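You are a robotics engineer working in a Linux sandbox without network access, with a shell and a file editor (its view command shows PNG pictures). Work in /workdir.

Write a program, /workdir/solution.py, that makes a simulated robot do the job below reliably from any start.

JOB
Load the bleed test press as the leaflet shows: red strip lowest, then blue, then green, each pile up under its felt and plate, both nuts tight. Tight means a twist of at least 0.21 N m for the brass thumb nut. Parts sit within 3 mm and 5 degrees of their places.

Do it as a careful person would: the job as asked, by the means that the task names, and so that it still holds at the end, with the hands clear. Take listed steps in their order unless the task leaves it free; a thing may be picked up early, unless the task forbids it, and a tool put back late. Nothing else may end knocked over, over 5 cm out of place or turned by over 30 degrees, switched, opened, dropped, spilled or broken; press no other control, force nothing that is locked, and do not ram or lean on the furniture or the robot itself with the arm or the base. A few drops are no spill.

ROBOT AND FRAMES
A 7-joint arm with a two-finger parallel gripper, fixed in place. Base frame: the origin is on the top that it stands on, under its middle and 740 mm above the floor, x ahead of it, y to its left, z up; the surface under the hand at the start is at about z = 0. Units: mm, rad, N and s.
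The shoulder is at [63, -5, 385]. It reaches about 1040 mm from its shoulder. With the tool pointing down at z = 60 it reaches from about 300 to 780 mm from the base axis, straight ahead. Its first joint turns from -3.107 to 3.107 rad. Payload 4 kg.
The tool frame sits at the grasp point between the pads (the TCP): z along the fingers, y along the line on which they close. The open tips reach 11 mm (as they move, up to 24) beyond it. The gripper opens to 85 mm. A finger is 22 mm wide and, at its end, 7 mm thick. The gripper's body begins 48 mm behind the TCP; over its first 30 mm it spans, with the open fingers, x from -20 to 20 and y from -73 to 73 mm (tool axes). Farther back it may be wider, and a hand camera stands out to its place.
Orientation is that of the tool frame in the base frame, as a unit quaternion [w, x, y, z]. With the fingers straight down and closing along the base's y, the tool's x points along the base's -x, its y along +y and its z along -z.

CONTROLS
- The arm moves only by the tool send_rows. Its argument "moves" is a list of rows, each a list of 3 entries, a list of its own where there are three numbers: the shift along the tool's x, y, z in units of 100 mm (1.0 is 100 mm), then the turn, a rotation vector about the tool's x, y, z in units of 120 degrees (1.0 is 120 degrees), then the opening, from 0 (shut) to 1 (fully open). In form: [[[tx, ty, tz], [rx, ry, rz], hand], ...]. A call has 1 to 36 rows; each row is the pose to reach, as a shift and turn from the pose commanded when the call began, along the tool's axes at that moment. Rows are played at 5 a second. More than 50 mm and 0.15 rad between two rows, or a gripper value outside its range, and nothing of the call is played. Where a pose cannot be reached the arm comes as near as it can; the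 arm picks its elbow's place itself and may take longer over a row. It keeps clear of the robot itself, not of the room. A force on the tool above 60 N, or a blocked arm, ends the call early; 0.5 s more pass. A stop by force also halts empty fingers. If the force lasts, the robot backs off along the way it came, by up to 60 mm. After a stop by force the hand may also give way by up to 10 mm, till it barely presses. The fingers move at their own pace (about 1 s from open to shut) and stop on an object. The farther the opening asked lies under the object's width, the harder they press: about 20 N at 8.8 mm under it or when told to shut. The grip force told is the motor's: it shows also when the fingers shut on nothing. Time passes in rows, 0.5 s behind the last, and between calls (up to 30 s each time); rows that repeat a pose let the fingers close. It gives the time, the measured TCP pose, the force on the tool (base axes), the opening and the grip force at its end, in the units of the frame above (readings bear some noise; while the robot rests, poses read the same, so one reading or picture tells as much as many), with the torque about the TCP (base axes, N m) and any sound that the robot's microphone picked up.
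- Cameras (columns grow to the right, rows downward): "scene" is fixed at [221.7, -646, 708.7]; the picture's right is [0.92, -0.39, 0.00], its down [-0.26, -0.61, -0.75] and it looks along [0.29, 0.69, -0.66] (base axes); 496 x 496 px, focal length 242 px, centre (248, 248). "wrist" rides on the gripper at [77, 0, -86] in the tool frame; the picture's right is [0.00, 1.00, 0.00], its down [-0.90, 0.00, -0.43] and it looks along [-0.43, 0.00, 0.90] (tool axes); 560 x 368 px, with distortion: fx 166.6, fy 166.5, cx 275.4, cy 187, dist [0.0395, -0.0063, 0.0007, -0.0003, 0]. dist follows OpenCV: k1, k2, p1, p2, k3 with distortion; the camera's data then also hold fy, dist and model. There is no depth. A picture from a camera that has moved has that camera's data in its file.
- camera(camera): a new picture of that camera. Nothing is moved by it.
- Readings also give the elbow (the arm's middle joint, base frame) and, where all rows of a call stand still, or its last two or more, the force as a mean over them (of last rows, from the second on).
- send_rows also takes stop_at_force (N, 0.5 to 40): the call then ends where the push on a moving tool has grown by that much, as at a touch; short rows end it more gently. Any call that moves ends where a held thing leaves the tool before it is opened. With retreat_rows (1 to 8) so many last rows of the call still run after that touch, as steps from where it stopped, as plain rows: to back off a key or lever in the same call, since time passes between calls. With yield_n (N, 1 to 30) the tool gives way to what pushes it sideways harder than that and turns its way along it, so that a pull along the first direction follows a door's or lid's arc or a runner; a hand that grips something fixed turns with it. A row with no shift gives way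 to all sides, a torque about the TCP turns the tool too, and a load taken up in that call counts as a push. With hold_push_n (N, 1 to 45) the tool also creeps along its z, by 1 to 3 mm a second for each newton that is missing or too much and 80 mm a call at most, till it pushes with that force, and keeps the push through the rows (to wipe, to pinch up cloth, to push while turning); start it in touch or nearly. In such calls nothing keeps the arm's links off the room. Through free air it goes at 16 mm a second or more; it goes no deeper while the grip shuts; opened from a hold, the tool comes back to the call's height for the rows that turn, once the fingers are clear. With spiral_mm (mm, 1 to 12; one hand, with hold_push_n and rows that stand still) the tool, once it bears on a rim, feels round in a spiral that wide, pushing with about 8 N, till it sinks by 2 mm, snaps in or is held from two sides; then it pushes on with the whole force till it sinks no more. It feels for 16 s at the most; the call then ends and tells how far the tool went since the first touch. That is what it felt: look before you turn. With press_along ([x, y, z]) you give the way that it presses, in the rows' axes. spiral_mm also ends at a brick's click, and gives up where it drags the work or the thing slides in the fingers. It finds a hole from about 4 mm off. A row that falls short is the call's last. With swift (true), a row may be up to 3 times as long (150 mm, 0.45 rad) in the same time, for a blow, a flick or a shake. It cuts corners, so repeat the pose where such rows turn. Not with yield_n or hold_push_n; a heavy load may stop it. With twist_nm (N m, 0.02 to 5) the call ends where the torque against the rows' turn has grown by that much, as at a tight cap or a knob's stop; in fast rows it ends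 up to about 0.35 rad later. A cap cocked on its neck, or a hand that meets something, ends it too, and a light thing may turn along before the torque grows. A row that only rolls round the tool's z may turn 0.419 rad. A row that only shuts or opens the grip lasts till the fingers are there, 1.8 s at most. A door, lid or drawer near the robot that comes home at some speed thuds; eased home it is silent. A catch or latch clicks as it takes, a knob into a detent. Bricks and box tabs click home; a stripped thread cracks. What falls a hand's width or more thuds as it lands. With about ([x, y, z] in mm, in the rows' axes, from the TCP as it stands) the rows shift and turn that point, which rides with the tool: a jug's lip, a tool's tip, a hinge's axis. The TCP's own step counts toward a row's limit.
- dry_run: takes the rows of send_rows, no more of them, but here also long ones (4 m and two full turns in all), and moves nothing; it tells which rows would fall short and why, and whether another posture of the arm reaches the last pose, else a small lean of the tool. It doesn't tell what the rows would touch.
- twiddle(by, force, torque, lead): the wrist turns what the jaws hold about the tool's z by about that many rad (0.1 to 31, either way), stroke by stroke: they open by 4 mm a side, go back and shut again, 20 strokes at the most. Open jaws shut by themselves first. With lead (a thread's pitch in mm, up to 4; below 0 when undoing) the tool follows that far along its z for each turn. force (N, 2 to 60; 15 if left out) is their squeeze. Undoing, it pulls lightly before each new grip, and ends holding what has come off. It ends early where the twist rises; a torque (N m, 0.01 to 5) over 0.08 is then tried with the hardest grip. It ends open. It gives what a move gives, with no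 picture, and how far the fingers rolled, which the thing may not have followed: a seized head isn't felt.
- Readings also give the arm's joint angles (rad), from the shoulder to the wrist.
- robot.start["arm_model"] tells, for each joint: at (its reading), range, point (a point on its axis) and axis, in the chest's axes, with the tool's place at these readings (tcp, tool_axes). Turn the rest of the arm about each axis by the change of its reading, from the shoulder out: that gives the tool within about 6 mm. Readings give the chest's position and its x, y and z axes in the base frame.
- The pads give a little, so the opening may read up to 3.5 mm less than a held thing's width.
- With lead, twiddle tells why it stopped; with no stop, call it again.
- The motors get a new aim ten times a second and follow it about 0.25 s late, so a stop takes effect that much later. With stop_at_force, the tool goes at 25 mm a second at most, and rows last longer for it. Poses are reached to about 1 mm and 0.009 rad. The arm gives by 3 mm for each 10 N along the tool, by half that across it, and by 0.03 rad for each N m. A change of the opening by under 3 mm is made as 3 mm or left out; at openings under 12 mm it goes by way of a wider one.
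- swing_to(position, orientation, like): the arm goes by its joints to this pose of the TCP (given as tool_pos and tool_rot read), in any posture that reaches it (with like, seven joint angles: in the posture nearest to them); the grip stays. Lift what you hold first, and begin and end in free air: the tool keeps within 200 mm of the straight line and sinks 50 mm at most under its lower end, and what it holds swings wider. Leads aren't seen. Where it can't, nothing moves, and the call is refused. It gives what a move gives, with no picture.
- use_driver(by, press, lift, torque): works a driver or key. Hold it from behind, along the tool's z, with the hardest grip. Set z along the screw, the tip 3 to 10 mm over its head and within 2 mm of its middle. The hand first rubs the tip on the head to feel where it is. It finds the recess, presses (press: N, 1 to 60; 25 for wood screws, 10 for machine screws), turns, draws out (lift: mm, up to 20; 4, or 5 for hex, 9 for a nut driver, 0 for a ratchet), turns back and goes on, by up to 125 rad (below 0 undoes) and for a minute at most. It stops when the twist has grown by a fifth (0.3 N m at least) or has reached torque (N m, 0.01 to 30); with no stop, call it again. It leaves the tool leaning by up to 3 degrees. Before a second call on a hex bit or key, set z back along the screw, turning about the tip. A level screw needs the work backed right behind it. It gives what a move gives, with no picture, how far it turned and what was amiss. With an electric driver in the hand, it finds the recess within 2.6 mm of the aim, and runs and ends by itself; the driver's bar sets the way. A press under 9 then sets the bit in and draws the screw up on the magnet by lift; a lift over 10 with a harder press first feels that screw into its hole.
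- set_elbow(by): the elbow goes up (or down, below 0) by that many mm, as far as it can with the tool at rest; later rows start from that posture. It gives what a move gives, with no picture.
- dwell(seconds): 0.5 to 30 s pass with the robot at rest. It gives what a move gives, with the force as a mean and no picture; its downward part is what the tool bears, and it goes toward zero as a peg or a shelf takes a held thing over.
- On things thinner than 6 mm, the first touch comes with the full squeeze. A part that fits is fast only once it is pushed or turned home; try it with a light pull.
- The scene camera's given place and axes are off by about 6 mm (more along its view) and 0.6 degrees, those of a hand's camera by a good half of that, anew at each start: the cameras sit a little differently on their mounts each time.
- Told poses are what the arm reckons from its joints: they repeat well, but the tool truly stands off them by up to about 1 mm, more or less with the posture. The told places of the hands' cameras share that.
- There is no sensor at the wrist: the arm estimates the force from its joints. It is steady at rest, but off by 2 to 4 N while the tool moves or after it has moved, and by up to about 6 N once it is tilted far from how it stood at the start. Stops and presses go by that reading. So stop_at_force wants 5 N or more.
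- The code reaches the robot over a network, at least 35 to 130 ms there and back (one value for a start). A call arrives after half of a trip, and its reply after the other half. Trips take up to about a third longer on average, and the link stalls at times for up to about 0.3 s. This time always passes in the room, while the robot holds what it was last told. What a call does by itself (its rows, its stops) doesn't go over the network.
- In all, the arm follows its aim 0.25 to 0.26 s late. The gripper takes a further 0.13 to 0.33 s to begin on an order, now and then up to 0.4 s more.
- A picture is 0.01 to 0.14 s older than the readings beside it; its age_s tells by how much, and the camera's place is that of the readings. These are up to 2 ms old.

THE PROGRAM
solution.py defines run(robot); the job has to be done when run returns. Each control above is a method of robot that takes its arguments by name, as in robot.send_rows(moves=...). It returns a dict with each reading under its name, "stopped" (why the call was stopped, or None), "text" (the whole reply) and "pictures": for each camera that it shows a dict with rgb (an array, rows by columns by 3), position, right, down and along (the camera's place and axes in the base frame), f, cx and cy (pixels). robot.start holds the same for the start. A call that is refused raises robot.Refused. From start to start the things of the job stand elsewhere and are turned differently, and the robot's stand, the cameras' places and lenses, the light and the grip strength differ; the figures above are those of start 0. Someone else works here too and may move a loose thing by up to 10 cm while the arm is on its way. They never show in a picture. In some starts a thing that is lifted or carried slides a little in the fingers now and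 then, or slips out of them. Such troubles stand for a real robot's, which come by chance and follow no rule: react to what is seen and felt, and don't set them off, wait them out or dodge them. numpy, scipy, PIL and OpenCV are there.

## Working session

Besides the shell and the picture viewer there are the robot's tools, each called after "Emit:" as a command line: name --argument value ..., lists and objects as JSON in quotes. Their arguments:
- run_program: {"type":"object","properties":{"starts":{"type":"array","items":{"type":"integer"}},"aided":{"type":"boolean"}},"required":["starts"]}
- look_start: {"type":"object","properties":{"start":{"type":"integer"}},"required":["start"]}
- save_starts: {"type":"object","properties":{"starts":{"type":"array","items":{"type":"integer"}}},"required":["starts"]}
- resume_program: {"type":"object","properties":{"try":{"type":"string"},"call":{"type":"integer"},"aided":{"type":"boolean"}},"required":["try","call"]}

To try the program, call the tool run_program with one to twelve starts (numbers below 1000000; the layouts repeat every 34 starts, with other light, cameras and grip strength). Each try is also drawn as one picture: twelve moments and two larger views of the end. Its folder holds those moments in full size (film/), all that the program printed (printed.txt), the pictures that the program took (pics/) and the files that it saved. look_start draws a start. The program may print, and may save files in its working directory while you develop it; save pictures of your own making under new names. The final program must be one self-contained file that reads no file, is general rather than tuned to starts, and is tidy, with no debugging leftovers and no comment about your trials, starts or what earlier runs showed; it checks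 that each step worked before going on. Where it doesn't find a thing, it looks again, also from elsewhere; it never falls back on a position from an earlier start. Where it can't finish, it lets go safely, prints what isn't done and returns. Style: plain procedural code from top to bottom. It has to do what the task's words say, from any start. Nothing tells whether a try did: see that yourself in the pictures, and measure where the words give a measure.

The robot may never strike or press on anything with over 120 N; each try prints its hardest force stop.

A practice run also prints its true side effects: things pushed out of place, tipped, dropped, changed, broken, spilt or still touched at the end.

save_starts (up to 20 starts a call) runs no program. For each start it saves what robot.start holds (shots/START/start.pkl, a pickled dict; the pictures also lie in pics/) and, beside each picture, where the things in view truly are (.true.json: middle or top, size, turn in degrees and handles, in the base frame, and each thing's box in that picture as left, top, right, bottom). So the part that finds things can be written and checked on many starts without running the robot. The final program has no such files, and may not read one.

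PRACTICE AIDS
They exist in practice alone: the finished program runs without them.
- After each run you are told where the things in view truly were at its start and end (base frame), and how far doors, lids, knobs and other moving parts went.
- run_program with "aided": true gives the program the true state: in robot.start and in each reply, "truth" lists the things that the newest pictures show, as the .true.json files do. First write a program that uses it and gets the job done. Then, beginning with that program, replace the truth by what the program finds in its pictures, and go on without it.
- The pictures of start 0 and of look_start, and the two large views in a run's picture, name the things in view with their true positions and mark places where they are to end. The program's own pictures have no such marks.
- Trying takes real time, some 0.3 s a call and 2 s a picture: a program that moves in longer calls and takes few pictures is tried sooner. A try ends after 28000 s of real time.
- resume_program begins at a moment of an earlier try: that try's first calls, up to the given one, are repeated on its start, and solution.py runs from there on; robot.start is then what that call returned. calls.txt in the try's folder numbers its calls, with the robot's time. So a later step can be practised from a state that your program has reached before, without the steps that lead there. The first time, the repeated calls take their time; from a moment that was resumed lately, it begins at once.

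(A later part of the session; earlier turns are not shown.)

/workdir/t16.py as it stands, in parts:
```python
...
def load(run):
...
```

Emit:
run_program --starts '[124,125,126,127,128,129,130,131,132,133,134,135]' --aided true

```text
start 124: the program ran to its end; ended at 1693 s after 836 calls; force stops 0; side effects: none; picture: runs/038_start124/film.png
truly, at the start (base frame, mm): red carpet strip middle [640.0, 244.0, 23.0], turned 26.0 degrees; white felt pad middle [785.0, 229.0, 19.0], turned 26.0 degrees; clear press plate middle [183.0, 198.0, 20.0], turned 2.0 degrees; blue carpet strip middle [605.0, 314.0, 23.0], turned 26.0 degrees; white felt pad middle [751.0, 299.0, 19.0], turned 26.0 degrees; clear press plate middle [181.0, 288.0, 20.0], turned 2.0 degrees; green carpet strip middle [674.0, 174.0, 23.0], turned 26.0 degrees; white felt pad middle [717.0, 369.0, 19.0], turned 26.0 degrees; clear press plate middle [178.0, 378.0, 20.0], turned 2.0 degrees; blue pressure bar middle [383.0, 351.0, 13.0], turned -13.0 degrees; brass thumb nut middle [333.0, 67.0, 8.0], turned 133.0 degrees; brass thumb nut middle [305.0, 225.0, 8.0], turned 174.0 degrees; bleed test press middle [430.0, 250.0, 55.0], turned 0.0 degrees
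truly, at the end (base frame, mm): red carpet strip middle [429.0, 250.0, 23.0], turned 0.0 degrees; clear press plate middle [430.0, 250.0, 75.0], turned 0.0 degrees; blue carpet strip middle [430.0, 249.0, 43.0], turned 0.0 degrees; white felt pad middle [429.0, 251.0, 31.0], turned 0.0 degrees; clear press plate middle [430.0, 250.0, 35.0], turned 0.0 degrees; green carpet strip middle [429.0, 250.0, 63.0], turned 0.0 degrees; clear press plate middle [430.0, 250.0, 55.0], turned 0.0 degrees; blue pressure bar middle [430.0, 250.0, 91.0], turned 0.0 degrees; brass thumb nut middle [488.0, 250.0, 95.0], turned -83.0 degrees; brass thumb nut middle [372.0, 250.0, 95.0], turned 135.0 degrees; bleed test press middle [430.0, 250.0, 55.0], turned 0.0 degrees; plate board middle [181.0, 288.0, 9.0], turned 2.0 degrees; leaflet middle [442.0, 541.0, 133.0], turned 2.0 degrees; specimen board middle [695.0, 271.0, 9.0], turned 26.0 degrees
The press is loaded and both nuts are tight.
t=1692 [blue strip cross 0.82] blue strip@252 [plate swing 0.85] plate@410 plate@488 [plate down 0.99] plate@663 [nut cross 0.22] nut@847 nut@950 nut@1053

start 125: the program ran to its end; ended at 1304 s after 493 calls; force stops 0; side effects: none; picture: runs/038_start125/film.png
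truly, at the start (base frame, mm): red carpet strip middle [593.0, 212.0, 23.0], turned -2.0 degrees; white felt pad middle [715.0, 130.0, 19.0], turned -2.0 degrees; clear press plate middle [221.0, 40.0, 20.0], turned 10.0 degrees; blue carpet strip middle [596.0, 290.0, 23.0], turned -2.0 degrees; white felt pad middle [717.0, 208.0, 19.0], turned -2.0 degrees; clear press plate middle [206.0, 128.0, 20.0], turned 10.0 degrees; green carpet strip middle [591.0, 134.0, 23.0], turned -2.0 degrees; white felt pad middle [720.0, 286.0, 19.0], turned -2.0 degrees; clear press plate middle [190.0, 217.0, 20.0], turned 10.0 degrees; blue pressure bar middle [295.0, 299.0, 13.0], turned -4.0 degrees; brass thumb nut middle [420.0, -7.0, 8.0], turned 127.0 degrees; brass thumb nut middle [500.0, 1.0, 8.0], turned 107.0 degrees; bleed test press middle [430.0, 200.0, 55.0], turned 0.0 degrees; specimen board middle [655.0, 210.0, 9.0], turned -2.0 degrees; leaflet middle [413.0, 485.0, 133.0], turned -4.0 degrees; plate board middle [206.0, 128.0, 9.0], turned 10.0 degrees
truly, at the end (base frame, mm): red carpet strip middle [430.0, 200.0, 24.0], turned 0.0 degrees; white felt pad middle [571.0, -7.0, 10.0], turned -3.0 degrees; clear press plate middle [221.0, 40.0, 20.0], turned 10.0 degrees; blue carpet strip middle [596.0, 290.0, 23.0], turned -2.0 degrees; white felt pad middle [717.0, 208.0, 19.0], turned -2.0 degrees; clear press plate middle [206.0, 128.0, 20.0], turned 10.0 degrees; green carpet strip middle [534.0, 25.0, 6.0], turned -4.0 degrees; white felt pad middle [720.0, 286.0, 19.0], turned -2.0 degrees; clear press plate middle [190.0, 217.0, 20.0], turned 10.0 degrees; blue pressure bar middle [295.0, 299.0, 13.0], turned -4.0 degrees; brass thumb nut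 middle [420.0, -7.0, 8.0], turned 127.0 degrees; brass thumb nut middle [498.0, -6.0, 8.0], turned 107.0 degrees; specimen board middle [655.0, 210.0, 9.0], turned -2.0 degrees; bleed test press middle [430.0, 200.0, 55.0], turned 0.0 degrees; strip holder middle [628.0, -360.0, 33.0], turned -90.0 degrees; strip holder middle [686.0, -360.0, 33.0], turned -90.0 degrees
Not done: felt, plate, blue strip, felt, plate, green strip, felt, plate, bar, tightening the nuts. Reason: a felt could not be put in.
t=1303 [red strip cross 0.74] red strip@131 [felt swing 0.37] felt@252 felt@326 felt@397 felt@469 felt@545 felt@623 felt@702 felt@782 felt@857 felt@930 felt@1003 felt@1076 felt@1149 felt@1223 felt@1296

start 126: the program ran to its end; ended at 1787 s after 844 calls; force stops 0; side effects: none; picture: runs/038_start126/film.png
truly, at the start (base frame, mm): red carpet strip middle [522.0, 334.0, 23.0], turned 36.0 degrees; white felt pad middle [668.0, 343.0, 19.0], turned 36.0 degrees; clear press plate middle [350.0, -95.0, 20.0], turned 41.0 degrees; blue carpet strip middle [476.0, 397.0, 23.0], turned 36.0 degrees; white felt pad middle [622.0, 406.0, 19.0], turned 36.0 degrees; clear press plate middle [291.0, -27.0, 20.0], turned 41.0 degrees; green carpet strip middle [567.0, 270.0, 23.0], turned 36.0 degrees; white felt pad middle [577.0, 470.0, 19.0], turned 36.0 degrees; clear press plate middle [232.0, 41.0, 20.0], turned 41.0 degrees; blue pressure bar middle [335.0, 237.0, 13.0], turned -145.0 degrees; brass thumb nut middle [458.0, -37.0, 8.0], turned 108.0 degrees; brass thumb nut middle [384.0, 52.0, 8.0], turned 124.0 degrees; bleed test press middle [445.0, 163.0, 55.0], turned 45.0 degrees; specimen board middle [572.0, 370.0,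 9.0], turned 36.0 degrees; plate board middle [291.0, -27.0, 9.0], turned 41.0 degrees; leaflet middle [258.0, 415.0, 133.0], turned 44.0 degrees
truly, at the end (base frame, mm): red carpet strip middle [445.0, 162.0, 23.0], turned 45.0 degrees; white felt pad middle [446.0, 162.0, 70.0], turned 45.0 degrees; clear press plate middle [446.0, 163.0, 35.0], turned 45.0 degrees; blue carpet strip middle [446.0, 162.0, 43.0], turned 45.0 degrees; white felt pad middle [445.0, 162.0, 31.0], turned 45.0 degrees; clear press plate middle [445.0, 162.0, 55.0], turned 45.0 degrees; green carpet strip middle [445.0, 163.0, 63.0], turned 45.0 degrees; white felt pad middle [445.0, 162.0, 51.0], turned 45.0 degrees; clear press plate middle [232.0, 41.0, 20.0], turned 41.0 degrees; blue pressure bar middle [335.0, 237.0, 13.0], turned -145.0 degrees; brass thumb nut middle [458.0, -37.0, 8.0], turned 108.0 degrees; brass thumb nut middle [384.0, 52.0, 8.0], turned 124.0 degrees; plate board middle [291.0, -27.0, 9.0], turned 41.0 degrees; bleed test press middle [445.0, 163.0, 55.0], turned 45.0 degrees; leaflet middle [258.0, 415.0, 133.0], turned 44.0 degrees; specimen board middle [572.0, 370.0, 9.0], turned 36.0 degrees
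Not done: plate, bar, tightening the nuts. Reason: a plate could not be put in.
t=1787 [felt cross 0.15] felt@185 [plate cross 0.45] plate@294 plate@368 [felt swing 0.46] felt@517 felt@601 [plate cross 0.23] plate@715 plate@794 plate@958 plate@1017 plate@1076 plate@1135 plate@1193 plate@1252 plate@1311 plate@1371 plate@1430 plate@1489 plate@1547 plate@1606 plate@1664 plate@1723 plate@1782

start 127: the program ran to its end; ended at 1745 s after 885 calls; force stops 0; side effects: none; picture: runs/038_start127/film.png
truly, at the start (base frame, mm): red carpet strip middle [595.0, 239.0, 23.0], turned 6.0 degrees; white felt pad middle [727.0, 175.0, 19.0], turned 6.0 degrees; clear press plate middle [238.0, 70.0, 20.0], turned 11.0 degrees; blue carpet strip middle [587.0, 316.0, 23.0], turned 6.0 degrees; white felt pad middle [719.0, 252.0, 19.0], turned 6.0 degrees; clear press plate middle [221.0, 158.0, 20.0], turned 11.0 degrees; green carpet strip middle [604.0, 161.0, 23.0], turned 6.0 degrees; white felt pad middle [710.0, 330.0, 19.0], turned 6.0 degrees; clear press plate middle [204.0, 247.0, 20.0], turned 11.0 degrees; blue pressure bar middle [409.0, 294.0, 13.0], turned -176.0 degrees; brass thumb nut middle [386.0, 359.0, 8.0], turned 135.0 degrees; brass thumb nut middle [725.0, 67.0, 8.0], turned -109.0 degrees; leaflet middle [408.0, 500.0, 133.0], turned 1.0 degrees; plate board middle [221.0, 158.0, 9.0], turned 11.0 degrees; bleed test press middle [430.0, 200.0, 55.0], turned 0.0 degrees
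truly, at the end (base frame, mm): red carpet strip middle [429.0, 200.0, 23.0], turned 0.0 degrees; clear press plate middle [430.0, 201.0, 75.0], turned 0.0 degrees; blue carpet strip middle [430.0, 200.0, 43.0], turned 0.0 degrees; white felt pad middle [429.0, 199.0, 51.0], turned 0.0 degrees; clear press plate middle [429.0, 199.0, 55.0], turned 0.0 degrees; green carpet strip middle [430.0, 200.0, 63.0], turned 1.0 degrees; clear press plate middle [430.0, 200.0, 35.0], turned 1.0 degrees; blue pressure bar middle [430.0, 200.0, 91.0], turned -179.0 degrees; brass thumb nut middle [372.0, 200.0, 95.0], turned 27.0 degrees; brass thumb nut middle [488.0, 200.0, 95.0], turned -167.0 degrees; bleed test press middle [430.0, 200.0, 55.0], turned 0.0 degrees; plate board middle [221.0, 158.0, 9.0], turned 11.0 degrees; leaflet middle [408.0, 500.0, 133.0], turned 1.0 degrees; specimen board middle [657.0, 245.0, 9.0], turned 6.0 degrees
The press is loaded and both nuts are tight.
t=1745 [red strip down 0.15] red strip@128 [felt cross 0.52] felt@318 felt@399 felt@478 [green strip cross 0.33] green strip@643 green strip@718 [felt cross 0.23] felt@834 felt@913 [plate cross 0.61] plate@1029

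start 128: the program ran to its end; ended at 1739 s after 879 calls; force stops 0; side effects: none; picture: runs/038_start128/film.png
truly, at the start (base frame, mm): red carpet strip middle [586.0, 189.0, 23.0], turned 1.0 degrees; white felt pad middle [711.0, 112.0, 19.0], turned 1.0 degrees; clear press plate middle [208.0, 101.0, 20.0], turned -5.0 degrees; blue carpet strip middle [586.0, 267.0, 23.0], turned 1.0 degrees; white felt pad middle [710.0, 190.0, 19.0], turned 1.0 degrees; clear press plate middle [215.0, 190.0, 20.0], turned -5.0 degrees; green carpet strip middle [587.0, 111.0, 23.0], turned 1.0 degrees; white felt pad middle [710.0, 268.0, 19.0], turned 1.0 degrees; clear press plate middle [223.0, 280.0, 20.0], turned -5.0 degrees; blue pressure bar middle [400.0, 294.0, 13.0], turned -8.0 degrees; brass thumb nut middle [399.0, -24.0, 8.0], turned -152.0 degrees; brass thumb nut middle [749.0, -26.0, 8.0], turned 151.0 degrees; strip holder middle [628.0, -360.0, 33.0], turned -90.0 degrees; strip holder middle [686.0, -360.0, 33.0], turned -90.0 degrees; blue fade strip middle [628.0, -465.0, 56.0], turned -90.0 degrees; strip holder middle [744.0, -360.0, 33.0], turned -90.0 degrees
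truly, at the end (base frame, mm): red carpet strip middle [429.0, 200.0, 23.0], turned 0.0 degrees; clear press plate middle [430.0, 201.0, 75.0], turned 0.0 degrees; blue carpet strip middle [431.0, 200.0, 43.0], turned 0.0 degrees; white felt pad middle [430.0, 200.0, 51.0], turned 0.0 degrees; clear press plate middle [429.0, 200.0, 55.0], turned 0.0 degrees; green carpet strip middle [430.0, 200.0, 63.0], turned 0.0 degrees; clear press plate middle [429.0, 200.0, 35.0], turned 0.0 degrees; blue pressure bar middle [429.0, 201.0, 91.0], turned 0.0 degrees; brass thumb nut middle [372.0, 199.0, 95.0], turned 148.0 degrees; brass thumb nut middle [488.0, 200.0, 95.0], turned 157.0 degrees; bleed test press middle [430.0, 200.0, 55.0], turned 0.0 degrees; plate board middle [215.0, 190.0, 9.0], turned -5.0 degrees; leaflet middle [434.0, 469.0, 133.0], turned -3.0 degrees; specimen board middle [648.0, 190.0, 9.0], turned 1.0 degrees
The press is loaded and both nuts are tight.
t=1738 [red strip swing 0.87] red strip@171 [felt cross 0.10] felt@287 [felt cross 0.38] felt@488 felt@564 [felt cross 0.08] felt@750 [nut swing 0.11] nut@940

start 129: the program ran to its end; ended at 1553 s after 738 calls; force stops 0; side effects: none; picture: runs/038_start129/film.png
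truly, at the start (base frame, mm): red carpet strip middle [600.0, 268.0, 23.0], turned -12.0 degrees; white felt pad middle [706.0, 166.0, 19.0], turned -12.0 degrees; clear press plate middle [199.0, 181.0, 20.0], turned 21.0 degrees; blue carpet strip middle [616.0, 344.0, 23.0], turned -12.0 degrees; white felt pad middle [722.0, 243.0, 19.0], turned -12.0 degrees; clear press plate middle [166.0, 265.0, 20.0], turned 21.0 degrees; green carpet strip middle [585.0, 191.0, 23.0], turned -12.0 degrees; white felt pad middle [738.0, 319.0, 19.0], turned -12.0 degrees; clear press plate middle [133.0, 349.0, 20.0], turned 21.0 degrees; blue pressure bar middle [392.0, 386.0, 13.0], turned 11.0 degrees; brass thumb nut middle [436.0, 24.0, 8.0], turned 0.0 degrees; brass thumb nut middle [356.0, 146.0, 8.0], turned -132.0 degrees; leaflet middle [436.0, 549.0, 133.0], turned 3.0 degrees; plate board middle [166.0, 265.0, 9.0], turned 21.0 degrees; bleed test press middle [380.0, 250.0, 55.0], turned 0.0 degrees
truly, at the end (base frame, mm): clear press plate middle [410.0, 187.0, 13.0], turned 0.0 degrees; white felt pad middle [381.0, 249.0, 51.0], turned 0.0 degrees; clear press plate middle [381.0, 250.0, 55.0], turned 0.0 degrees; green carpet strip middle [381.0, 251.0, 63.0], turned 7.0 degrees; white felt pad middle [382.0, 253.0, 70.0], turned 9.0 degrees; clear press plate middle [380.0, 250.0, 35.0], turned 0.0 degrees; blue pressure bar middle [392.0, 386.0, 13.0], turned 11.0 degrees; brass thumb nut middle [436.0, 24.0, 8.0], turned 0.0 degrees; brass thumb nut middle [351.0, 132.0, 11.0], turned -136.0 degrees; bleed test press middle [380.0, 250.0, 55.0], turned 0.0 degrees; plate board middle [166.0, 265.0, 9.0], turned 21.0 degrees; leaflet middle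 [436.0, 549.0, 133.0], turned 3.0 degrees; specimen board middle [661.0, 255.0, 9.0], turned -12.0 degrees
Not done: felt, plate, bar, tightening the nuts. Reason: a felt could not be put in.
t=1553 [felt cross 0.71] felt@408 felt@487 [plate cross 0.57] plate@613 felt@673 felt@735 felt@797 felt@861 felt@923 felt@987 felt@1049 felt@1110 felt@1173 felt@1237 felt@1299 felt@1360 felt@1420 felt@1483 felt@1545

start 130: the program ran to its end; ended at 1705 s after 849 calls; force stops 0; side effects: none; picture: runs/038_start130/film.png
truly, at the start (base frame, mm): red carpet strip middle [366.0, 28.0, 23.0], turned -135.0 degrees; white felt pad middle [223.0, -3.0, 19.0], turned -135.0 degrees; clear press plate middle [615.0, 404.0, 20.0], turned -144.0 degrees; blue carpet strip middle [421.0, -27.0, 23.0], turned -135.0 degrees; white felt pad middle [278.0, -59.0, 19.0], turned -135.0 degrees; clear press plate middle [668.0, 331.0, 20.0], turned -144.0 degrees; green carpet strip middle [312.0, 84.0, 23.0], turned -135.0 degrees; white felt pad middle [333.0, -114.0, 19.0], turned -135.0 degrees; clear press plate middle [721.0, 259.0, 20.0], turned -144.0 degrees; blue pressure bar middle [332.0, 390.0, 13.0], turned 54.0 degrees; brass thumb nut middle [271.0, 174.0, 8.0], turned -83.0 degrees; brass thumb nut middle [212.0, 134.0, 8.0], turned 125.0 degrees; strip holder middle [-62.0, 447.0, 33.0], turned 135.0 degrees; strip holder middle [-103.0, 406.0, 33.0], turned 135.0 degrees; bleed test press middle [474.0, 191.0, 55.0], turned -135.0 degrees; blue fade strip middle [-136.0, 521.0, 56.0], turned 135.0 degrees
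truly, at the end (base frame, mm): clear press plate middle [473.0, 191.0, 35.0], turned -134.0 degrees; white felt pad middle [473.0, 190.0, 51.0], turned -135.0 degrees; clear press plate middle [474.0, 191.0, 55.0], turned -135.0 degrees; clear press plate middle [473.0, 191.0, 75.0], turned -135.0 degrees; blue pressure bar middle [473.0, 191.0, 91.0], turned 45.0 degrees; brass thumb nut middle [515.0, 232.0, 96.0], turned -123.0 degrees; brass thumb nut middle [433.0, 150.0, 96.0], turned 84.0 degrees; bleed test press middle [474.0, 191.0, 55.0], turned -135.0 degrees; specimen board middle [322.0, -15.0, 9.0], turned -135.0 degrees; leaflet middle [646.0, -39.0, 133.0], turned -134.0 degrees; plate board middle [668.0, 331.0, 9.0], turned -144.0 degrees
The press is loaded and both nuts are tight.
t=1704 [blue strip cross 0.47] blue strip@277 blue strip@356 [green strip cross 0.04] green strip@553 [plate cross 0.17] plate@702 plate@780 plate@854 bar@956

start 131: the program ran to its end; ended at 2175 s after 1061 calls; force stops 0; side effects: none; picture: runs/038_start131/film.png
truly, at the start (base frame, mm): red carpet strip middle [602.0, 242.0, 23.0], turned 1.0 degrees; white felt pad middle [728.0, 166.0, 19.0], turned 1.0 degrees; clear press plate middle [206.0, 164.0, 20.0], turned -12.0 degrees; blue carpet strip middle [601.0, 320.0, 23.0], turned 1.0 degrees; white felt pad middle [726.0, 244.0, 19.0], turned 1.0 degrees; clear press plate middle [224.0, 252.0, 20.0], turned -12.0 degrees; green carpet strip middle [604.0, 164.0, 23.0], turned 1.0 degrees; white felt pad middle [725.0, 322.0, 19.0], turned 1.0 degrees; clear press plate middle [243.0, 340.0, 20.0], turned -12.0 degrees; blue pressure bar middle [450.0, 307.0, 13.0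], turned 14.0 degrees; brass thumb nut middle [323.0, -31.0, 8.0], turned 33.0 degrees; brass thumb nut middle [553.0, 31.0, 8.0], turned -62.0 degrees; leaflet middle [489.0, 513.0, 133.0], turned -2.0 degrees; plate board middle [224.0, 252.0, 9.0], turned -12.0 degrees; bleed test press middle [430.0, 200.0, 55.0], turned 0.0 degrees
truly, at the end (base frame, mm): red carpet strip middle [430.0, 199.0, 23.0], turned 1.0 degrees; clear press plate middle [430.0, 200.0, 75.0], turned 1.0 degrees; blue carpet strip middle [429.0, 201.0, 43.0], turned 0.0 degrees; white felt pad middle [430.0, 201.0, 51.0], turned 0.0 degrees; clear press plate middle [430.0, 200.0, 35.0], turned 0.0 degrees; green carpet strip middle [430.0, 200.0, 63.0], turned 0.0 degrees; clear press plate middle [430.0, 200.0, 55.0], turned 0.0 degrees; blue pressure bar middle [429.0, 200.0, 91.0], turned 1.0 degrees; brass thumb nut middle [372.0, 200.0, 95.0], turned -132.0 degrees; brass thumb nut middle [488.0, 200.0, 95.0], turned -139.0 degrees; bleed test press middle [430.0, 200.0, 55.0], turned 0.0 degrees; plate board middle [224.0, 252.0, 9.0], turned -12.0 degrees; leaflet middle [489.0, 513.0, 133.0], turned -2.0 degrees; specimen board middle [664.0, 243.0, 9.0], turned 1.0 degrees
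The press is loaded and both nuts are tight.
t=2174 [plate cross 0.89] plate@203 felt@293 plate@402 [felt cross 0.51] felt@555 felt@636 [plate swing 0.82] plate@855 plate@932 [nut cross 0.16] nut@1118 nut@1221 nut@1294 nut@1392 nut@1490

start 132: the program ran to its end; ended at 1461 s after 742 calls; force stops 0; side effects: none; picture: runs/038_start132/film.png
truly, at the start (base frame, mm): red carpet strip middle [633.0, 286.0, 23.0], turned -19.0 degrees; white felt pad middle [726.0, 172.0, 19.0], turned -19.0 degrees; clear press plate middle [265.0, 112.0, 20.0], turned 2.0 degrees; blue carpet strip middle [659.0, 360.0, 23.0], turned -19.0 degrees; white felt pad middle [751.0, 246.0, 19.0], turned -19.0 degrees; clear press plate middle [262.0, 201.0, 20.0], turned 2.0 degrees; green carpet strip middle [608.0, 212.0, 23.0], turned -19.0 degrees; white felt pad middle [776.0, 320.0, 19.0], turned -19.0 degrees; clear press plate middle [259.0, 291.0, 20.0], turned 2.0 degrees; blue pressure bar middle [429.0, 387.0, 13.0], turned -25.0 degrees; brass thumb nut middle [462.0, 169.0, 8.0], turned -90.0 degrees; brass thumb nut middle [429.0, 100.0, 8.0], turned 61.0 degrees; bleed test press middle [430.0, 250.0, 55.0], turned 0.0 degrees; leaflet middle [361.0, 568.0, 133.0], turned -1.0 degrees; plate board middle [262.0, 201.0, 9.0], turned 2.0 degrees; specimen board middle [692.0, 266.0, 9.0], turned -19.0 degrees
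truly, at the end (base frame, mm): red carpet strip middle [430.0, 250.0, 23.0], turned 1.0 degrees; clear press plate middle [431.0, 251.0, 75.0], turned 0.0 degrees; blue carpet strip middle [430.0, 251.0, 43.0], turned 0.0 degrees; white felt pad middle [431.0, 251.0, 51.0], turned 0.0 degrees; clear press plate middle [430.0, 251.0, 35.0], turned 0.0 degrees; green carpet strip middle [430.0, 251.0, 63.0], turned 0.0 degrees; clear press plate middle [430.0, 251.0, 55.0], turned 0.0 degrees; blue pressure bar middle [430.0, 251.0, 90.0], turned 0.0 degrees; brass thumb nut middle [372.0, 250.0, 95.0], turned -110.0 degrees; brass thumb nut middle [488.0, 250.0, 95.0], turned -31.0 degrees; bleed test press middle [430.0, 250.0, 55.0], turned 0.0 degrees; plate board middle [262.0, 201.0, 9.0], turned 2.0 degrees; leaflet middle [361.0, 568.0, 133.0], turned -1.0 degrees; specimen board middle [692.0, 266.0, 9.0], turned -19.0 degrees
The press is loaded and both nuts are tight.
t=1461 [red strip swing 0.68] red strip@143 [plate down 0.73] plate@283 [felt down 0.22] felt@390 [plate cross 0.31] plate@473 plate@555 [bar down 0.48] bar@761 nut@861

start 133: the program ran to its end; ended at 1699 s after 869 calls; force stops 0; side effects: none; picture: runs/038_start133/film.png
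truly, at the start (base frame, mm): red carpet strip middle [634.0, 262.0, 23.0], turned -12.0 degrees; white felt pad middle [739.0, 160.0, 19.0], turned -12.0 degrees; clear press plate middle [197.0, 63.0, 20.0], turned -1.0 degrees; blue carpet strip middle [650.0, 338.0, 23.0], turned -12.0 degrees; white felt pad middle [755.0, 237.0, 19.0], turned -12.0 degrees; clear press plate middle [197.0, 153.0, 20.0], turned -1.0 degrees; green carpet strip middle [618.0, 186.0, 23.0], turned -12.0 degrees; white felt pad middle [771.0, 313.0, 19.0], turned -12.0 degrees; clear press plate middle [198.0, 243.0, 20.0], turned -1.0 degrees; blue pressure bar middle [465.0, 320.0, 13.0], turned 159.0 degrees; brass thumb nut middle [493.0, 32.0, 8.0], turned -113.0 degrees; brass thumb nut middle [371.0, 2.0, 8.0], turned -153.0 degrees; leaflet middle [507.0, 496.0, 133.0], turned -1.0 degrees; plate board middle [197.0, 153.0, 9.0], turned -1.0 degrees; bleed test press middle [430.0, 200.0, 55.0], turned 0.0 degrees
truly, at the end (base frame, mm): red carpet strip middle [429.0, 202.0, 23.0], turned 2.0 degrees; white felt pad middle [428.0, 202.0, 31.0], turned 2.0 degrees; clear press plate middle [429.0, 200.0, 75.0], turned 0.0 degrees; blue carpet strip middle [430.0, 200.0, 43.0], turned 0.0 degrees; white felt pad middle [430.0, 199.0, 51.0], turned 0.0 degrees; clear press plate middle [429.0, 200.0, 55.0], turned 1.0 degrees; green carpet strip middle [430.0, 200.0, 63.0], turned 0.0 degrees; white felt pad middle [430.0, 200.0, 71.0], turned 0.0 degrees; clear press plate middle [430.0, 199.0, 35.0], turned 0.0 degrees; blue pressure bar middle [430.0, 201.0, 90.0], turned -180.0 degrees; brass thumb nut middle [372.0, 200.0, 96.0], turned 16.0 degrees; brass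 thumb nut middle [488.0, 200.0, 95.0], turned 108.0 degrees; bleed test press middle [430.0, 200.0, 55.0], turned 0.0 degrees; plate board middle [197.0, 153.0, 9.0], turned -1.0 degrees; leaflet middle [507.0, 496.0, 133.0], turned -1.0 degrees; specimen board middle [694.0, 249.0, 9.0], turned -12.0 degrees
The press is loaded and both nuts are tight.
t=1699 [red strip cross 0.71] red strip@132 [plate cross 0.92] plate@274 plate@349 [nut cross 0.33] nut@775 nut@875 nut@950 nut@1051 nut@1111

start 134: the program ran to its end; ended at 1903 s after 947 calls; force stops 0; side effects: none; picture: runs/038_start134/film.png
truly, at the start (base frame, mm): red carpet strip middle [638.0, 199.0, 23.0], turned 25.0 degrees; white felt pad middle [783.0, 180.0, 19.0], turned 25.0 degrees; clear press plate middle [199.0, 123.0, 20.0], turned -4.0 degrees; blue carpet strip middle [605.0, 270.0, 23.0], turned 25.0 degrees; white felt pad middle [750.0, 251.0, 19.0], turned 25.0 degrees; clear press plate middle [206.0, 213.0, 20.0], turned -4.0 degrees; green carpet strip middle [670.0, 128.0, 23.0], turned 25.0 degrees; white felt pad middle [718.0, 322.0, 19.0], turned 25.0 degrees; clear press plate middle [213.0, 303.0, 20.0], turned -4.0 degrees; blue pressure bar middle [387.0, 364.0, 13.0], turned -29.0 degrees; brass thumb nut middle [336.0, 119.0, 8.0], turned -62.0 degrees; brass thumb nut middle [411.0, 73.0, 8.0], turned -85.0 degrees; bleed test press middle [430.0, 250.0, 55.0], turned 0.0 degrees; plate board middle [206.0, 213.0, 9.0], turned -4.0 degrees; specimen board middle [694.0, 225.0, 9.0], turned 25.0 degrees
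truly, at the end (base frame, mm): red carpet strip middle [430.0, 250.0, 23.0], turned 0.0 degrees; clear press plate middle [429.0, 250.0, 75.0], turned 0.0 degrees; blue carpet strip middle [431.0, 250.0, 43.0], turned 0.0 degrees; clear press plate middle [430.0, 250.0, 55.0], turned 1.0 degrees; green carpet strip middle [430.0, 250.0, 63.0], turned 0.0 degrees; clear press plate middle [429.0, 249.0, 35.0], turned 1.0 degrees; blue pressure bar middle [430.0, 250.0, 91.0], turned 1.0 degrees; brass thumb nut middle [488.0, 250.0, 96.0], turned -161.0 degrees; brass thumb nut middle [372.0, 249.0, 96.0], turned -38.0 degrees; bleed test press middle [430.0, 250.0, 55.0], turned 1.0 degrees; plate board middle [206.0, 213.0, 9.0], turned -4.0 degrees; leaflet middle [382.0, 540.0, 133.0], turned -1.0 degrees; specimen board middle [694.0, 225.0, 9.0], turned 25.0 degrees
The press is loaded and both nuts are tight.
t=1902 [red strip cross 0.45] red strip@148 red strip@225 [felt cross 0.06] felt@462 [nut cross 0.27] nut@780 [nut cross 0.15] nut@901 nut@1010 nut@1111

start 135: the program ran to its end; ended at 99 s after 39 calls; force stops 0; side effects: none; picture: runs/038_start135/film.png
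truly, at the start (base frame, mm): red carpet strip middle [631.0, 204.0, 23.0], turned -19.0 degrees; white felt pad middle [723.0, 90.0, 19.0], turned -19.0 degrees; clear press plate middle [250.0, 131.0, 20.0], turned 2.0 degrees; blue carpet strip middle [656.0, 278.0, 23.0], turned -19.0 degrees; white felt pad middle [748.0, 164.0, 19.0], turned -19.0 degrees; clear press plate middle [246.0, 221.0, 20.0], turned 2.0 degrees; green carpet strip middle [606.0, 130.0, 23.0], turned -19.0 degrees; white felt pad middle [773.0, 238.0, 19.0], turned -19.0 degrees; clear press plate middle [242.0, 311.0, 20.0], turned 2.0 degrees; blue pressure bar middle [512.0, 384.0, 13.0], turned -165.0 degrees; brass thumb nut middle [403.0, 68.0, 8.0], turned -73.0 degrees; brass thumb nut middle [420.0, 149.0, 8.0], turned -42.0 degrees; bleed test press middle [430.0, 250.0, 55.0], turned 0.0 degrees; leaflet middle [459.0, 548.0, 133.0], turned 3.0 degrees; plate board middle [246.0, 221.0, 9.0], turned 2.0 degrees; specimen board middle [689.0, 184.0, 9.0], turned -19.0 degrees
truly, at the end (base frame, mm): red carpet strip middle [631.0, 204.0, 23.0], turned -19.0 degrees; white felt pad middle [723.0, 90.0, 19.0], turned -19.0 degrees; clear press plate middle [250.0, 131.0, 20.0], turned 2.0 degrees; blue carpet strip middle [656.0, 278.0, 23.0], turned -19.0 degrees; white felt pad middle [748.0, 164.0, 19.0], turned -19.0 degrees; clear press plate middle [246.0, 221.0, 20.0], turned 2.0 degrees; green carpet strip middle [606.0, 130.0, 23.0], turned -19.0 degrees; white felt pad middle [773.0, 238.0, 19.0], turned -19.0 degrees; clear press plate middle [242.0, 311.0, 20.0], turned 2.0 degrees; blue pressure bar middle [512.0, 384.0, 13.0], turned -165.0 degrees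; brass thumb nut middle [403.0, 68.0, 8.0], turned -73.0 degrees; brass thumb nut middle [420.0, 149.0, 8.0], turned -42.0 degrees; plate board middle [246.0, 221.0, 9.0], turned 2.0 degrees; bleed test press middle [430.0, 250.0, 55.0], turned 0.0 degrees
Not done: red strip, felt, plate, blue strip, felt, plate, green strip, felt, plate, bar, tightening the nuts. Reason: the press was not found.
t=97
```

```bash
cd /workdir; cat runs/038_start135/log.txt | cut -c1-200; cat sv.py; python3 sv.py 38 135 0 1 2 3
```

```text
   1.2   spot green strip 0.64(604,132)
   1.2   spot plate 0.28(189,171)
  23.3   fit seat_camera fingers v 0 (-4.8 0.3 3.7 y-0.5 t0.0) s1.00 m1.00 
  23.3   spot press 0.24(237,208) 0.20(277,114)
  23.3   fit find_press press v 3 (237.6 210.2 0.0 y1.1 t0.0) s0.25 m0.25 err[-193.1 -36.2 z0.0 y1.1] tilt 0
  23.3   fit find_press press v 3 (278.1 115.8 0.0 y91.5 t0.0) s0.14 m0.14 err[-130.0 155.4 z0.0 y-88.5] tilt 0
  25.5   spot green strip 0.68(603,131)
  25.5   spot plate 0.30(-111,406)
  48.0   fit seat_camera fingers v 5 (0.2 -0.0 0.3 y-0.4 t0.0) s0.83 m0.83 
  48.0   spot press 0.25(263,238) 0.22(429,248)
  48.0   fit find_press press v 8 (265.9 235.6 0.0 y0.2 t0.0) s0.17 m0.17 err[-164.2 -14.0 z0.0 y0.2] tilt 0
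  48.0   fit find_press press v 8 (429.4 248.2 0.0 y-0.5 t0.0) s0.27 m0.27 err[-0.5 -1.8 z0.0 y-0.5] tilt 0
  50.0   spot green strip 0.67(604,127)
  50.0   spot plate 0.29(-113,292)
  73.5   fit seat_camera fingers v 10 (-0.0 0.1 -0.6 y0.2 t0.0) s1.00 m1.00 
  73.5   spot press 0.27(261,238) 0.25(429,248)
  73.5   fit find_press press v 13 (266.3 235.4 0.0 y2.3 t0.0) s0.22 m0.22 err[-164.1 -8.0 z0.0 y2.3] tilt 0
  73.5   fit find_press press v 13 (430.4 248.3 0.0 y0.7 t0.0) s0.35 m0.35 err[0.4 -1.7 z0.0 y0.7] tilt 0
  73.5   spot green strip 0.61(600,129)
  73.5   spot plate 0.30(-128,368)
  97.5   fit seat_camera fingers v 15 (-0.1 0.1 0.1 y0.1 t0.0) s1.00 m1.00 
  97.5   spot press 0.29(428,249) 0.27(18,177)
  97.5   fit find_press press v 18 (427.0 249.4 0.0 y0.2 t0.0) s0.40 m0.40 err[-3.0 -0.6 z0.0 y0.2] tilt 0
  97.5   fit find_press press v 18 (26.7 180.2 0.0 y-0.1 t0.0) s0.24 m0.00 err[-403.2 -70.5 z0.0 y-0.1] tilt 0
# sv.py run start n n n : sheet of views
from dev import *
run=(int(sys.argv[1]),int(sys.argv[2]))
ims=[]
for n in map(int,sys.argv[3:]):
    v=loadv(run,n); im=np.ascontiguousarray(v.raw); cv2.putText(im,f'{n} {v.t} {v.by[0]}',(2,12),0,0.45,(255,255,0),1); ims.append(im)
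sheet(ims,'pics/a.png',3 if len(ims)>4 else 2)
```

View /workdir/pics/a.png

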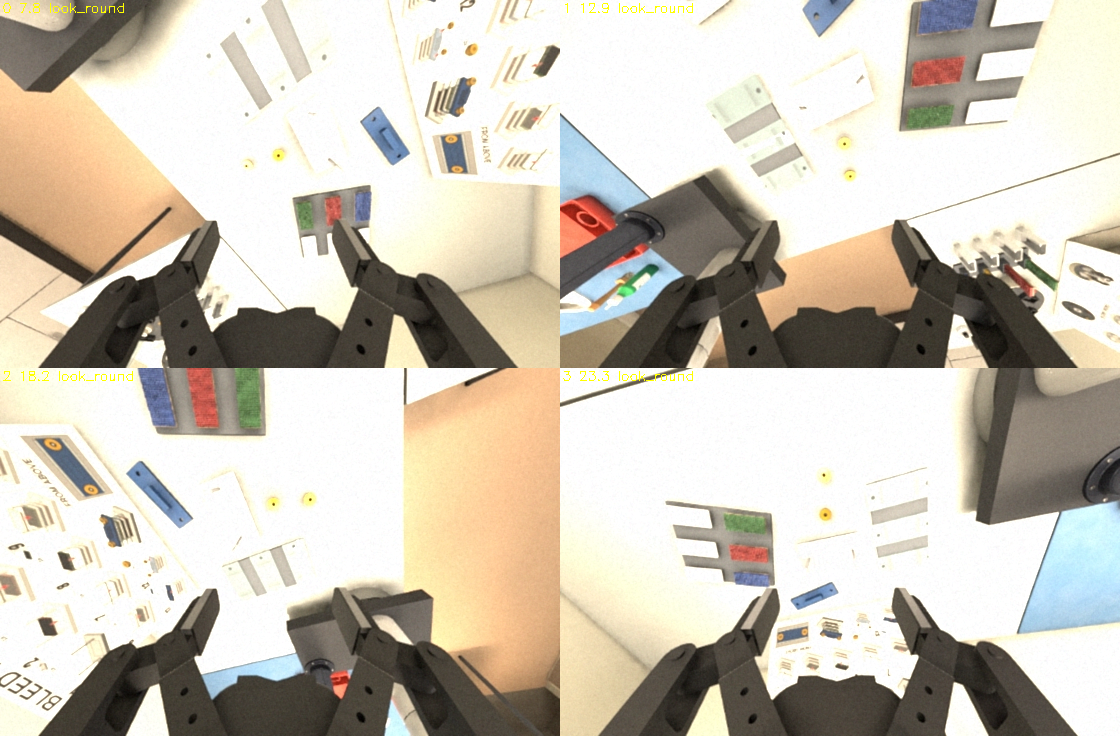

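```bash
cd /workdir && cat > t49.py <<'EOF'
import pickle,glob,cv2,numpy as np,re
R={}
for f in glob.glob('runs/*/v00[1].pkl'):
    s=int(f.split('start')[1].split('/')[0]); r=pickle.load(open(f,'rb'))
    if 'find_press' not in r['by']: continue
    im=r['pic']['rgb']; im=cv2.imdecode(im,-1) if im.ndim<3 else im
    im=im[:200,:,:3].astype(float); l=im.sum(-1); R[s]=(np.median(im[l>=np.median(l)],axis=0),(im.min(-1)>=250).mean(),'run')
for f in glob.glob('shots/*/start.pkl'):
    s=int(f.split('/')[1]); 
    if s in R: continue
    im=pickle.load(open(f,'rb'))['pictures']['wrist']['rgb'][:200,:,:3].astype(float); l=im.sum(-1); R[s]=(np.median(im[l>=np.median(l)],axis=0),(im.min(-1)>=250).mean(),'shot')
L=sorted(R,key=lambda s:-R[s][0].mean())
print(len(L)); 
for s in L[:14]+L[-6:]: print(s,R[s][0],'%.2f'%R[s][1],R[s][2])
print(np.percentile([R[s][0].mean() for s in L],[5,25,50,75,95]))
EOF
python3 t49.py; ls shots | tr '\n' ' '
```

```text
94
135 [255. 255. 255.] 0.52 run
47 [238. 232. 223.] 0.00 run
51 [230. 225. 213.] 0.01 run
42 [226. 220. 204.] 0.00 run
28 [217. 221. 209.] 0.01 run
3 [211. 209. 210.] 0.02 run
66 [207. 198. 194.] 0.01 run
120 [208. 202. 185.] 0.00 run
6 [206. 200. 187.] 0.01 run
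101 [208. 199. 180.] 0.00 run
12 [204. 195. 178.] 0.00 run
123 [210. 193. 174.] 0.02 run
49 [211. 192. 171.] 0.01 run
130 [215. 191. 167.] 0.00 run
118 [147. 140. 129.] 0.00 run
1 [143. 138. 129.] 0.00 run
129 [151. 138. 117.] 0.00 run
104 [142. 137. 126.] 0.00 run
35 [142. 132. 116.] 0.00 run
132 [135. 130. 120.] 0.00 run
[137.96666667 150.75       164.5        184.5        211.98333333]
0 1 10 11 12 13 14 15 16 17 18 19 2 20 21 22 23 24 25 26 27 28 29 3 30 31 32 33 4 5 6 7 8 9 
```

Emit:
save_starts --starts '[200,201,202,203,204,205,206,207,208,209,210,211,212,213,214,215,216,217,218,135]'

```text
shots/200: start.pkl, pics/000_scene.true.json, pics/000_wrist.true.json
shots/201: start.pkl, pics/000_scene.true.json, pics/000_wrist.true.json
shots/202: start.pkl, pics/000_scene.true.json, pics/000_wrist.true.json
shots/203: start.pkl, pics/000_scene.true.json, pics/000_wrist.true.json
shots/204: start.pkl, pics/000_scene.true.json, pics/000_wrist.true.json
shots/205: start.pkl, pics/000_scene.true.json, pics/000_wrist.true.json
shots/206: start.pkl, pics/000_scene.true.json, pics/000_wrist.true.json
shots/207: start.pkl, pics/000_scene.true.json, pics/000_wrist.true.json
shots/208: start.pkl, pics/000_scene.true.json, pics/000_wrist.true.json
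shots/209: start.pkl, pics/000_scene.true.json, pics/000_wrist.true.json
shots/210: start.pkl, pics/000_scene.true.json, pics/000_wrist.true.json
shots/211: start.pkl, pics/000_scene.true.json, pics/000_wrist.true.json
shots/212: start.pkl, pics/000_scene.true.json, pics/000_wrist.true.json
shots/213: start.pkl, pics/000_scene.true.json, pics/000_wrist.true.json
shots/214: start.pkl, pics/000_scene.true.json, pics/000_wrist.true.json
shots/215: start.pkl, pics/000_scene.true.json, pics/000_wrist.true.json
shots/216: start.pkl, pics/000_scene.true.json, pics/000_wrist.true.json
shots/217: start.pkl, pics/000_scene.true.json, pics/000_wrist.true.json
shots/218: start.pkl, pics/000_scene.true.json, pics/000_wrist.true.json
shots/135: start.pkl, pics/000_scene.true.json, pics/000_wrist.true.json
```

```bash
cd /workdir; cat > t50.py <<'EOF'
import pickle,glob,cv2,numpy as np,re,sys
R={}
for f in glob.glob('shots/*/start.pkl'):
    s=int(f.split('/')[1]); P=pickle.load(open(f,'rb'))['pictures']; o=[]
    for c in ('wrist','scene'):
        im=P[c]['rgb'][:200 if c=='wrist' else 500,:,:3].astype(float); l=im.sum(-1); o.append(np.median(im[l>=np.median(l)],axis=0))
    R[s]=o
L=sorted(R,key=lambda s:-R[s][0].mean())
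print(len(L))
for s in L[:8]+L[-4:]: print(s,*R[s])
print(np.percentile([R[s][0].mean() for s in L],[5,25,50,75,95]))
EOF
python3 t50.py; python3 - <<'EOF'
import pickle,cv2,numpy as np
P=pickle.load(open('/workdir/shots/135/start.pkl','rb'))['pictures']
print({k:v for k,v in P['wrist'].items() if k!='rgb'})
a=P['scene']['rgb'][...,:3]; b=P['wrist']['rgb'][...,:3]
M=np.zeros((496,496+560,3),np.uint8); M[:,:496]=a; M[:368,496:]=b
cv2.imwrite('/workdir/pics/a.png',M[...,::-1])
EOF
```

```text
54
135 [255. 255. 255.] [182. 165. 144.]
3 [211. 206. 205.] [177. 165. 159.]
28 [193. 198. 190.] [196. 188. 169.]
209 [207. 195. 176.] [166. 153. 138.]
6 [201. 194. 180.] [149. 137. 124.]
0 [208. 190. 165.] [152. 149. 131.]
32 [204. 188. 170.] [154. 142. 124.]
210 [190. 186. 182.] [159. 157. 151.]
200 [144. 137. 124.] [133. 124. 106.]
2 [143. 130. 111.] [154. 143. 121.]
18 [137. 128. 106.] [211. 192. 168.]
215 [133. 124. 111.] [136. 124. 110.]
[132.55       148.33333333 160.5        178.33333333 193.01666667]
{'position': array([383.7, 241.8, 438. ]), 'right': array([-1.e-04,  1.e+00, -7.e-04]), 'down': array([9.027e-01, 4.000e-04, 4.302e-01]), 'along': array([ 4.302e-01, -6.000e-04, -9.027e-01]), 'f': 166.6, 'cx': 275.4, 'cy': 187.0, 'fy': 166.5, 'dist': array([ 0.0395, -0.0063,  0.0007, -0.0003,  0.    ]), 'model': 'radial', 'age_s': 0.046}
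```

View /workdir/pics/a.png

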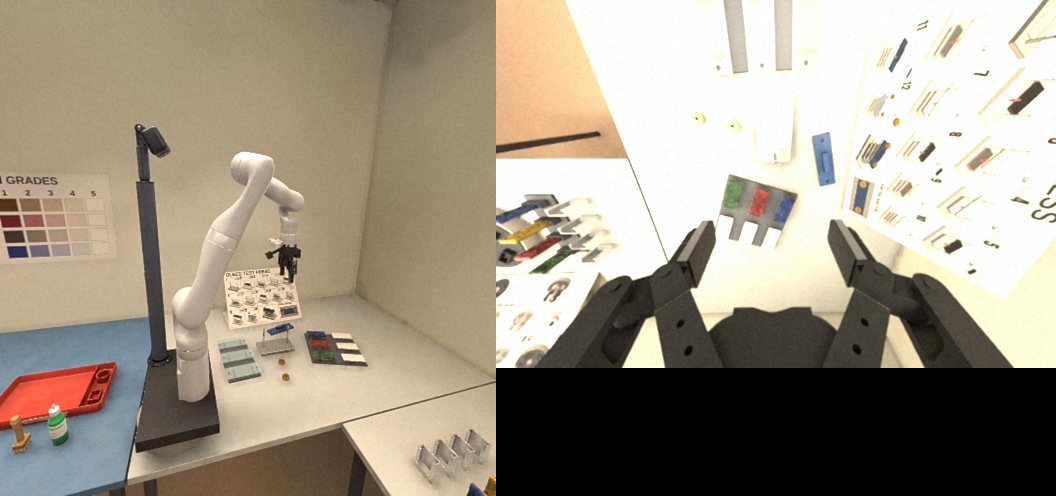

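Emit:
save_starts --starts '[220,221,222,223,224,225,226,227,228,229,230,231,232,233,234,235,236,237,238,239]'

```text
shots/220: start.pkl, pics/000_scene.true.json, pics/000_wrist.true.json
shots/221: start.pkl, pics/000_scene.true.json, pics/000_wrist.true.json
shots/222: start.pkl, pics/000_scene.true.json, pics/000_wrist.true.json
shots/223: start.pkl, pics/000_scene.true.json, pics/000_wrist.true.json
shots/224: start.pkl, pics/000_scene.true.json, pics/000_wrist.true.json
shots/225: start.pkl, pics/000_scene.true.json, pics/000_wrist.true.json
shots/226: start.pkl, pics/000_scene.true.json, pics/000_wrist.true.json
shots/227: start.pkl, pics/000_scene.true.json, pics/000_wrist.true.json
shots/228: start.pkl, pics/000_scene.true.json, pics/000_wrist.true.json
shots/229: start.pkl, pics/000_scene.true.json, pics/000_wrist.true.json
shots/230: start.pkl, pics/000_scene.true.json, pics/000_wrist.true.json
shots/231: start.pkl, pics/000_scene.true.json, pics/000_wrist.true.json
shots/232: start.pkl, pics/000_scene.true.json, pics/000_wrist.true.json
shots/233: start.pkl, pics/000_scene.true.json, pics/000_wrist.true.json
shots/234: start.pkl, pics/000_scene.true.json, pics/000_wrist.true.json
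shots/235: start.pkl, pics/000_scene.true.json, pics/000_wrist.true.json
shots/236: start.pkl, pics/000_scene.true.json, pics/000_wrist.true.json
shots/237: start.pkl, pics/000_scene.true.json, pics/000_wrist.true.json
shots/238: start.pkl, pics/000_scene.true.json, pics/000_wrist.true.json
shots/239: start.pkl, pics/000_scene.true.json, pics/000_wrist.true.json
```

Emit:
save_starts --starts '[240,241,242,243,244,245,246,247,248,249,250,251,252,253,254,255,256,257,258,259]'

```text
shots/240: start.pkl, pics/000_scene.true.json, pics/000_wrist.true.json
shots/241: start.pkl, pics/000_scene.true.json, pics/000_wrist.true.json
shots/242: start.pkl, pics/000_scene.true.json, pics/000_wrist.true.json
shots/243: start.pkl, pics/000_scene.true.json, pics/000_wrist.true.json
shots/244: start.pkl, pics/000_scene.true.json, pics/000_wrist.true.json
shots/245: start.pkl, pics/000_scene.true.json, pics/000_wrist.true.json
shots/246: start.pkl, pics/000_scene.true.json, pics/000_wrist.true.json
shots/247: start.pkl, pics/000_scene.true.json, pics/000_wrist.true.json
shots/248: start.pkl, pics/000_scene.true.json, pics/000_wrist.true.json
shots/249: start.pkl, pics/000_scene.true.json, pics/000_wrist.true.json
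shots/250: start.pkl, pics/000_scene.true.json, pics/000_wrist.true.json
shots/251: start.pkl, pics/000_scene.true.json, pics/000_wrist.true.json
shots/252: start.pkl, pics/000_scene.true.json, pics/000_wrist.true.json
shots/253: start.pkl, pics/000_scene.true.json, pics/000_wrist.true.json
shots/254: start.pkl, pics/000_scene.true.json, pics/000_wrist.true.json
shots/255: start.pkl, pics/000_scene.true.json, pics/000_wrist.true.json
shots/256: start.pkl, pics/000_scene.true.json, pics/000_wrist.true.json
shots/257: start.pkl, pics/000_scene.true.json, pics/000_wrist.true.json
shots/258: start.pkl, pics/000_scene.true.json, pics/000_wrist.true.json
shots/259: start.pkl, pics/000_scene.true.json, pics/000_wrist.true.json
```

Emit:
save_starts --starts '[260,261,262,263,264,265,266,267,268,269,270,271,272,273,274,275,276,277,278,279]'

```text
shots/260: start.pkl, pics/000_scene.true.json, pics/000_wrist.true.json
shots/261: start.pkl, pics/000_scene.true.json, pics/000_wrist.true.json
shots/262: start.pkl, pics/000_scene.true.json, pics/000_wrist.true.json
shots/263: start.pkl, pics/000_scene.true.json, pics/000_wrist.true.json
shots/264: start.pkl, pics/000_scene.true.json, pics/000_wrist.true.json
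shots/265: start.pkl, pics/000_scene.true.json, pics/000_wrist.true.json
shots/266: start.pkl, pics/000_scene.true.json, pics/000_wrist.true.json
shots/267: start.pkl, pics/000_scene.true.json, pics/000_wrist.true.json
shots/268: start.pkl, pics/000_scene.true.json, pics/000_wrist.true.json
shots/269: start.pkl, pics/000_scene.true.json, pics/000_wrist.true.json
shots/270: start.pkl, pics/000_scene.true.json, pics/000_wrist.true.json
shots/271: start.pkl, pics/000_scene.true.json, pics/000_wrist.true.json
shots/272: start.pkl, pics/000_scene.true.json, pics/000_wrist.true.json
shots/273: start.pkl, pics/000_scene.true.json, pics/000_wrist.true.json
shots/274: start.pkl, pics/000_scene.true.json, pics/000_wrist.true.json
shots/275: start.pkl, pics/000_scene.true.json, pics/000_wrist.true.json
shots/276: start.pkl, pics/000_scene.true.json, pics/000_wrist.true.json
shots/277: start.pkl, pics/000_scene.true.json, pics/000_wrist.true.json
shots/278: start.pkl, pics/000_scene.true.json, pics/000_wrist.true.json
shots/279: start.pkl, pics/000_scene.true.json, pics/000_wrist.true.json
```

Emit:
save_starts --starts '[280,281,282,283,284,285,286,287,288,289,290,291,292,293,294,295,296,297,298,299]'

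```text
shots/280: start.pkl, pics/000_scene.true.json, pics/000_wrist.true.json
shots/281: start.pkl, pics/000_scene.true.json, pics/000_wrist.true.json
shots/282: start.pkl, pics/000_scene.true.json, pics/000_wrist.true.json
shots/283: start.pkl, pics/000_scene.true.json, pics/000_wrist.true.json
shots/284: start.pkl, pics/000_scene.true.json, pics/000_wrist.true.json
shots/285: start.pkl, pics/000_scene.true.json, pics/000_wrist.true.json
shots/286: start.pkl, pics/000_scene.true.json, pics/000_wrist.true.json
shots/287: start.pkl, pics/000_scene.true.json, pics/000_wrist.true.json
shots/288: start.pkl, pics/000_scene.true.json, pics/000_wrist.true.json
shots/289: start.pkl, pics/000_scene.true.json, pics/000_wrist.true.json
shots/290: start.pkl, pics/000_scene.true.json, pics/000_wrist.true.json
shots/291: start.pkl, pics/000_scene.true.json, pics/000_wrist.true.json
shots/292: start.pkl, pics/000_scene.true.json, pics/000_wrist.true.json
shots/293: start.pkl, pics/000_scene.true.json, pics/000_wrist.true.json
shots/294: start.pkl, pics/000_scene.true.json, pics/000_wrist.true.json
shots/295: start.pkl, pics/000_scene.true.json, pics/000_wrist.true.json
shots/296: start.pkl, pics/000_scene.true.json, pics/000_wrist.true.json
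shots/297: start.pkl, pics/000_scene.true.json, pics/000_wrist.true.json
shots/298: start.pkl, pics/000_scene.true.json, pics/000_wrist.true.json
shots/299: start.pkl, pics/000_scene.true.json, pics/000_wrist.true.json
```

Emit:
save_starts --starts '[300,301,302,303,304,305,306,307,308,309,310,311,312,313,314,315,316,317,318,319]'

```text
shots/300: start.pkl, pics/000_scene.true.json, pics/000_wrist.true.json
shots/301: start.pkl, pics/000_scene.true.json, pics/000_wrist.true.json
shots/302: start.pkl, pics/000_scene.true.json, pics/000_wrist.true.json
shots/303: start.pkl, pics/000_scene.true.json, pics/000_wrist.true.json
shots/304: start.pkl, pics/000_scene.true.json, pics/000_wrist.true.json
shots/305: start.pkl, pics/000_scene.true.json, pics/000_wrist.true.json
shots/306: start.pkl, pics/000_scene.true.json, pics/000_wrist.true.json
shots/307: start.pkl, pics/000_scene.true.json, pics/000_wrist.true.json
shots/308: start.pkl, pics/000_scene.true.json, pics/000_wrist.true.json
shots/309: start.pkl, pics/000_scene.true.json, pics/000_wrist.true.json
shots/310: start.pkl, pics/000_scene.true.json, pics/000_wrist.true.json
shots/311: start.pkl, pics/000_scene.true.json, pics/000_wrist.true.json
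shots/312: start.pkl, pics/000_scene.true.json, pics/000_wrist.true.json
shots/313: start.pkl, pics/000_scene.true.json, pics/000_wrist.true.json
shots/314: start.pkl, pics/000_scene.true.json, pics/000_wrist.true.json
shots/315: start.pkl, pics/000_scene.true.json, pics/000_wrist.true.json
shots/316: start.pkl, pics/000_scene.true.json, pics/000_wrist.true.json
shots/317: start.pkl, pics/000_scene.true.json, pics/000_wrist.true.json
shots/318: start.pkl, pics/000_scene.true.json, pics/000_wrist.true.json
shots/319: start.pkl, pics/000_scene.true.json, pics/000_wrist.true.json
```

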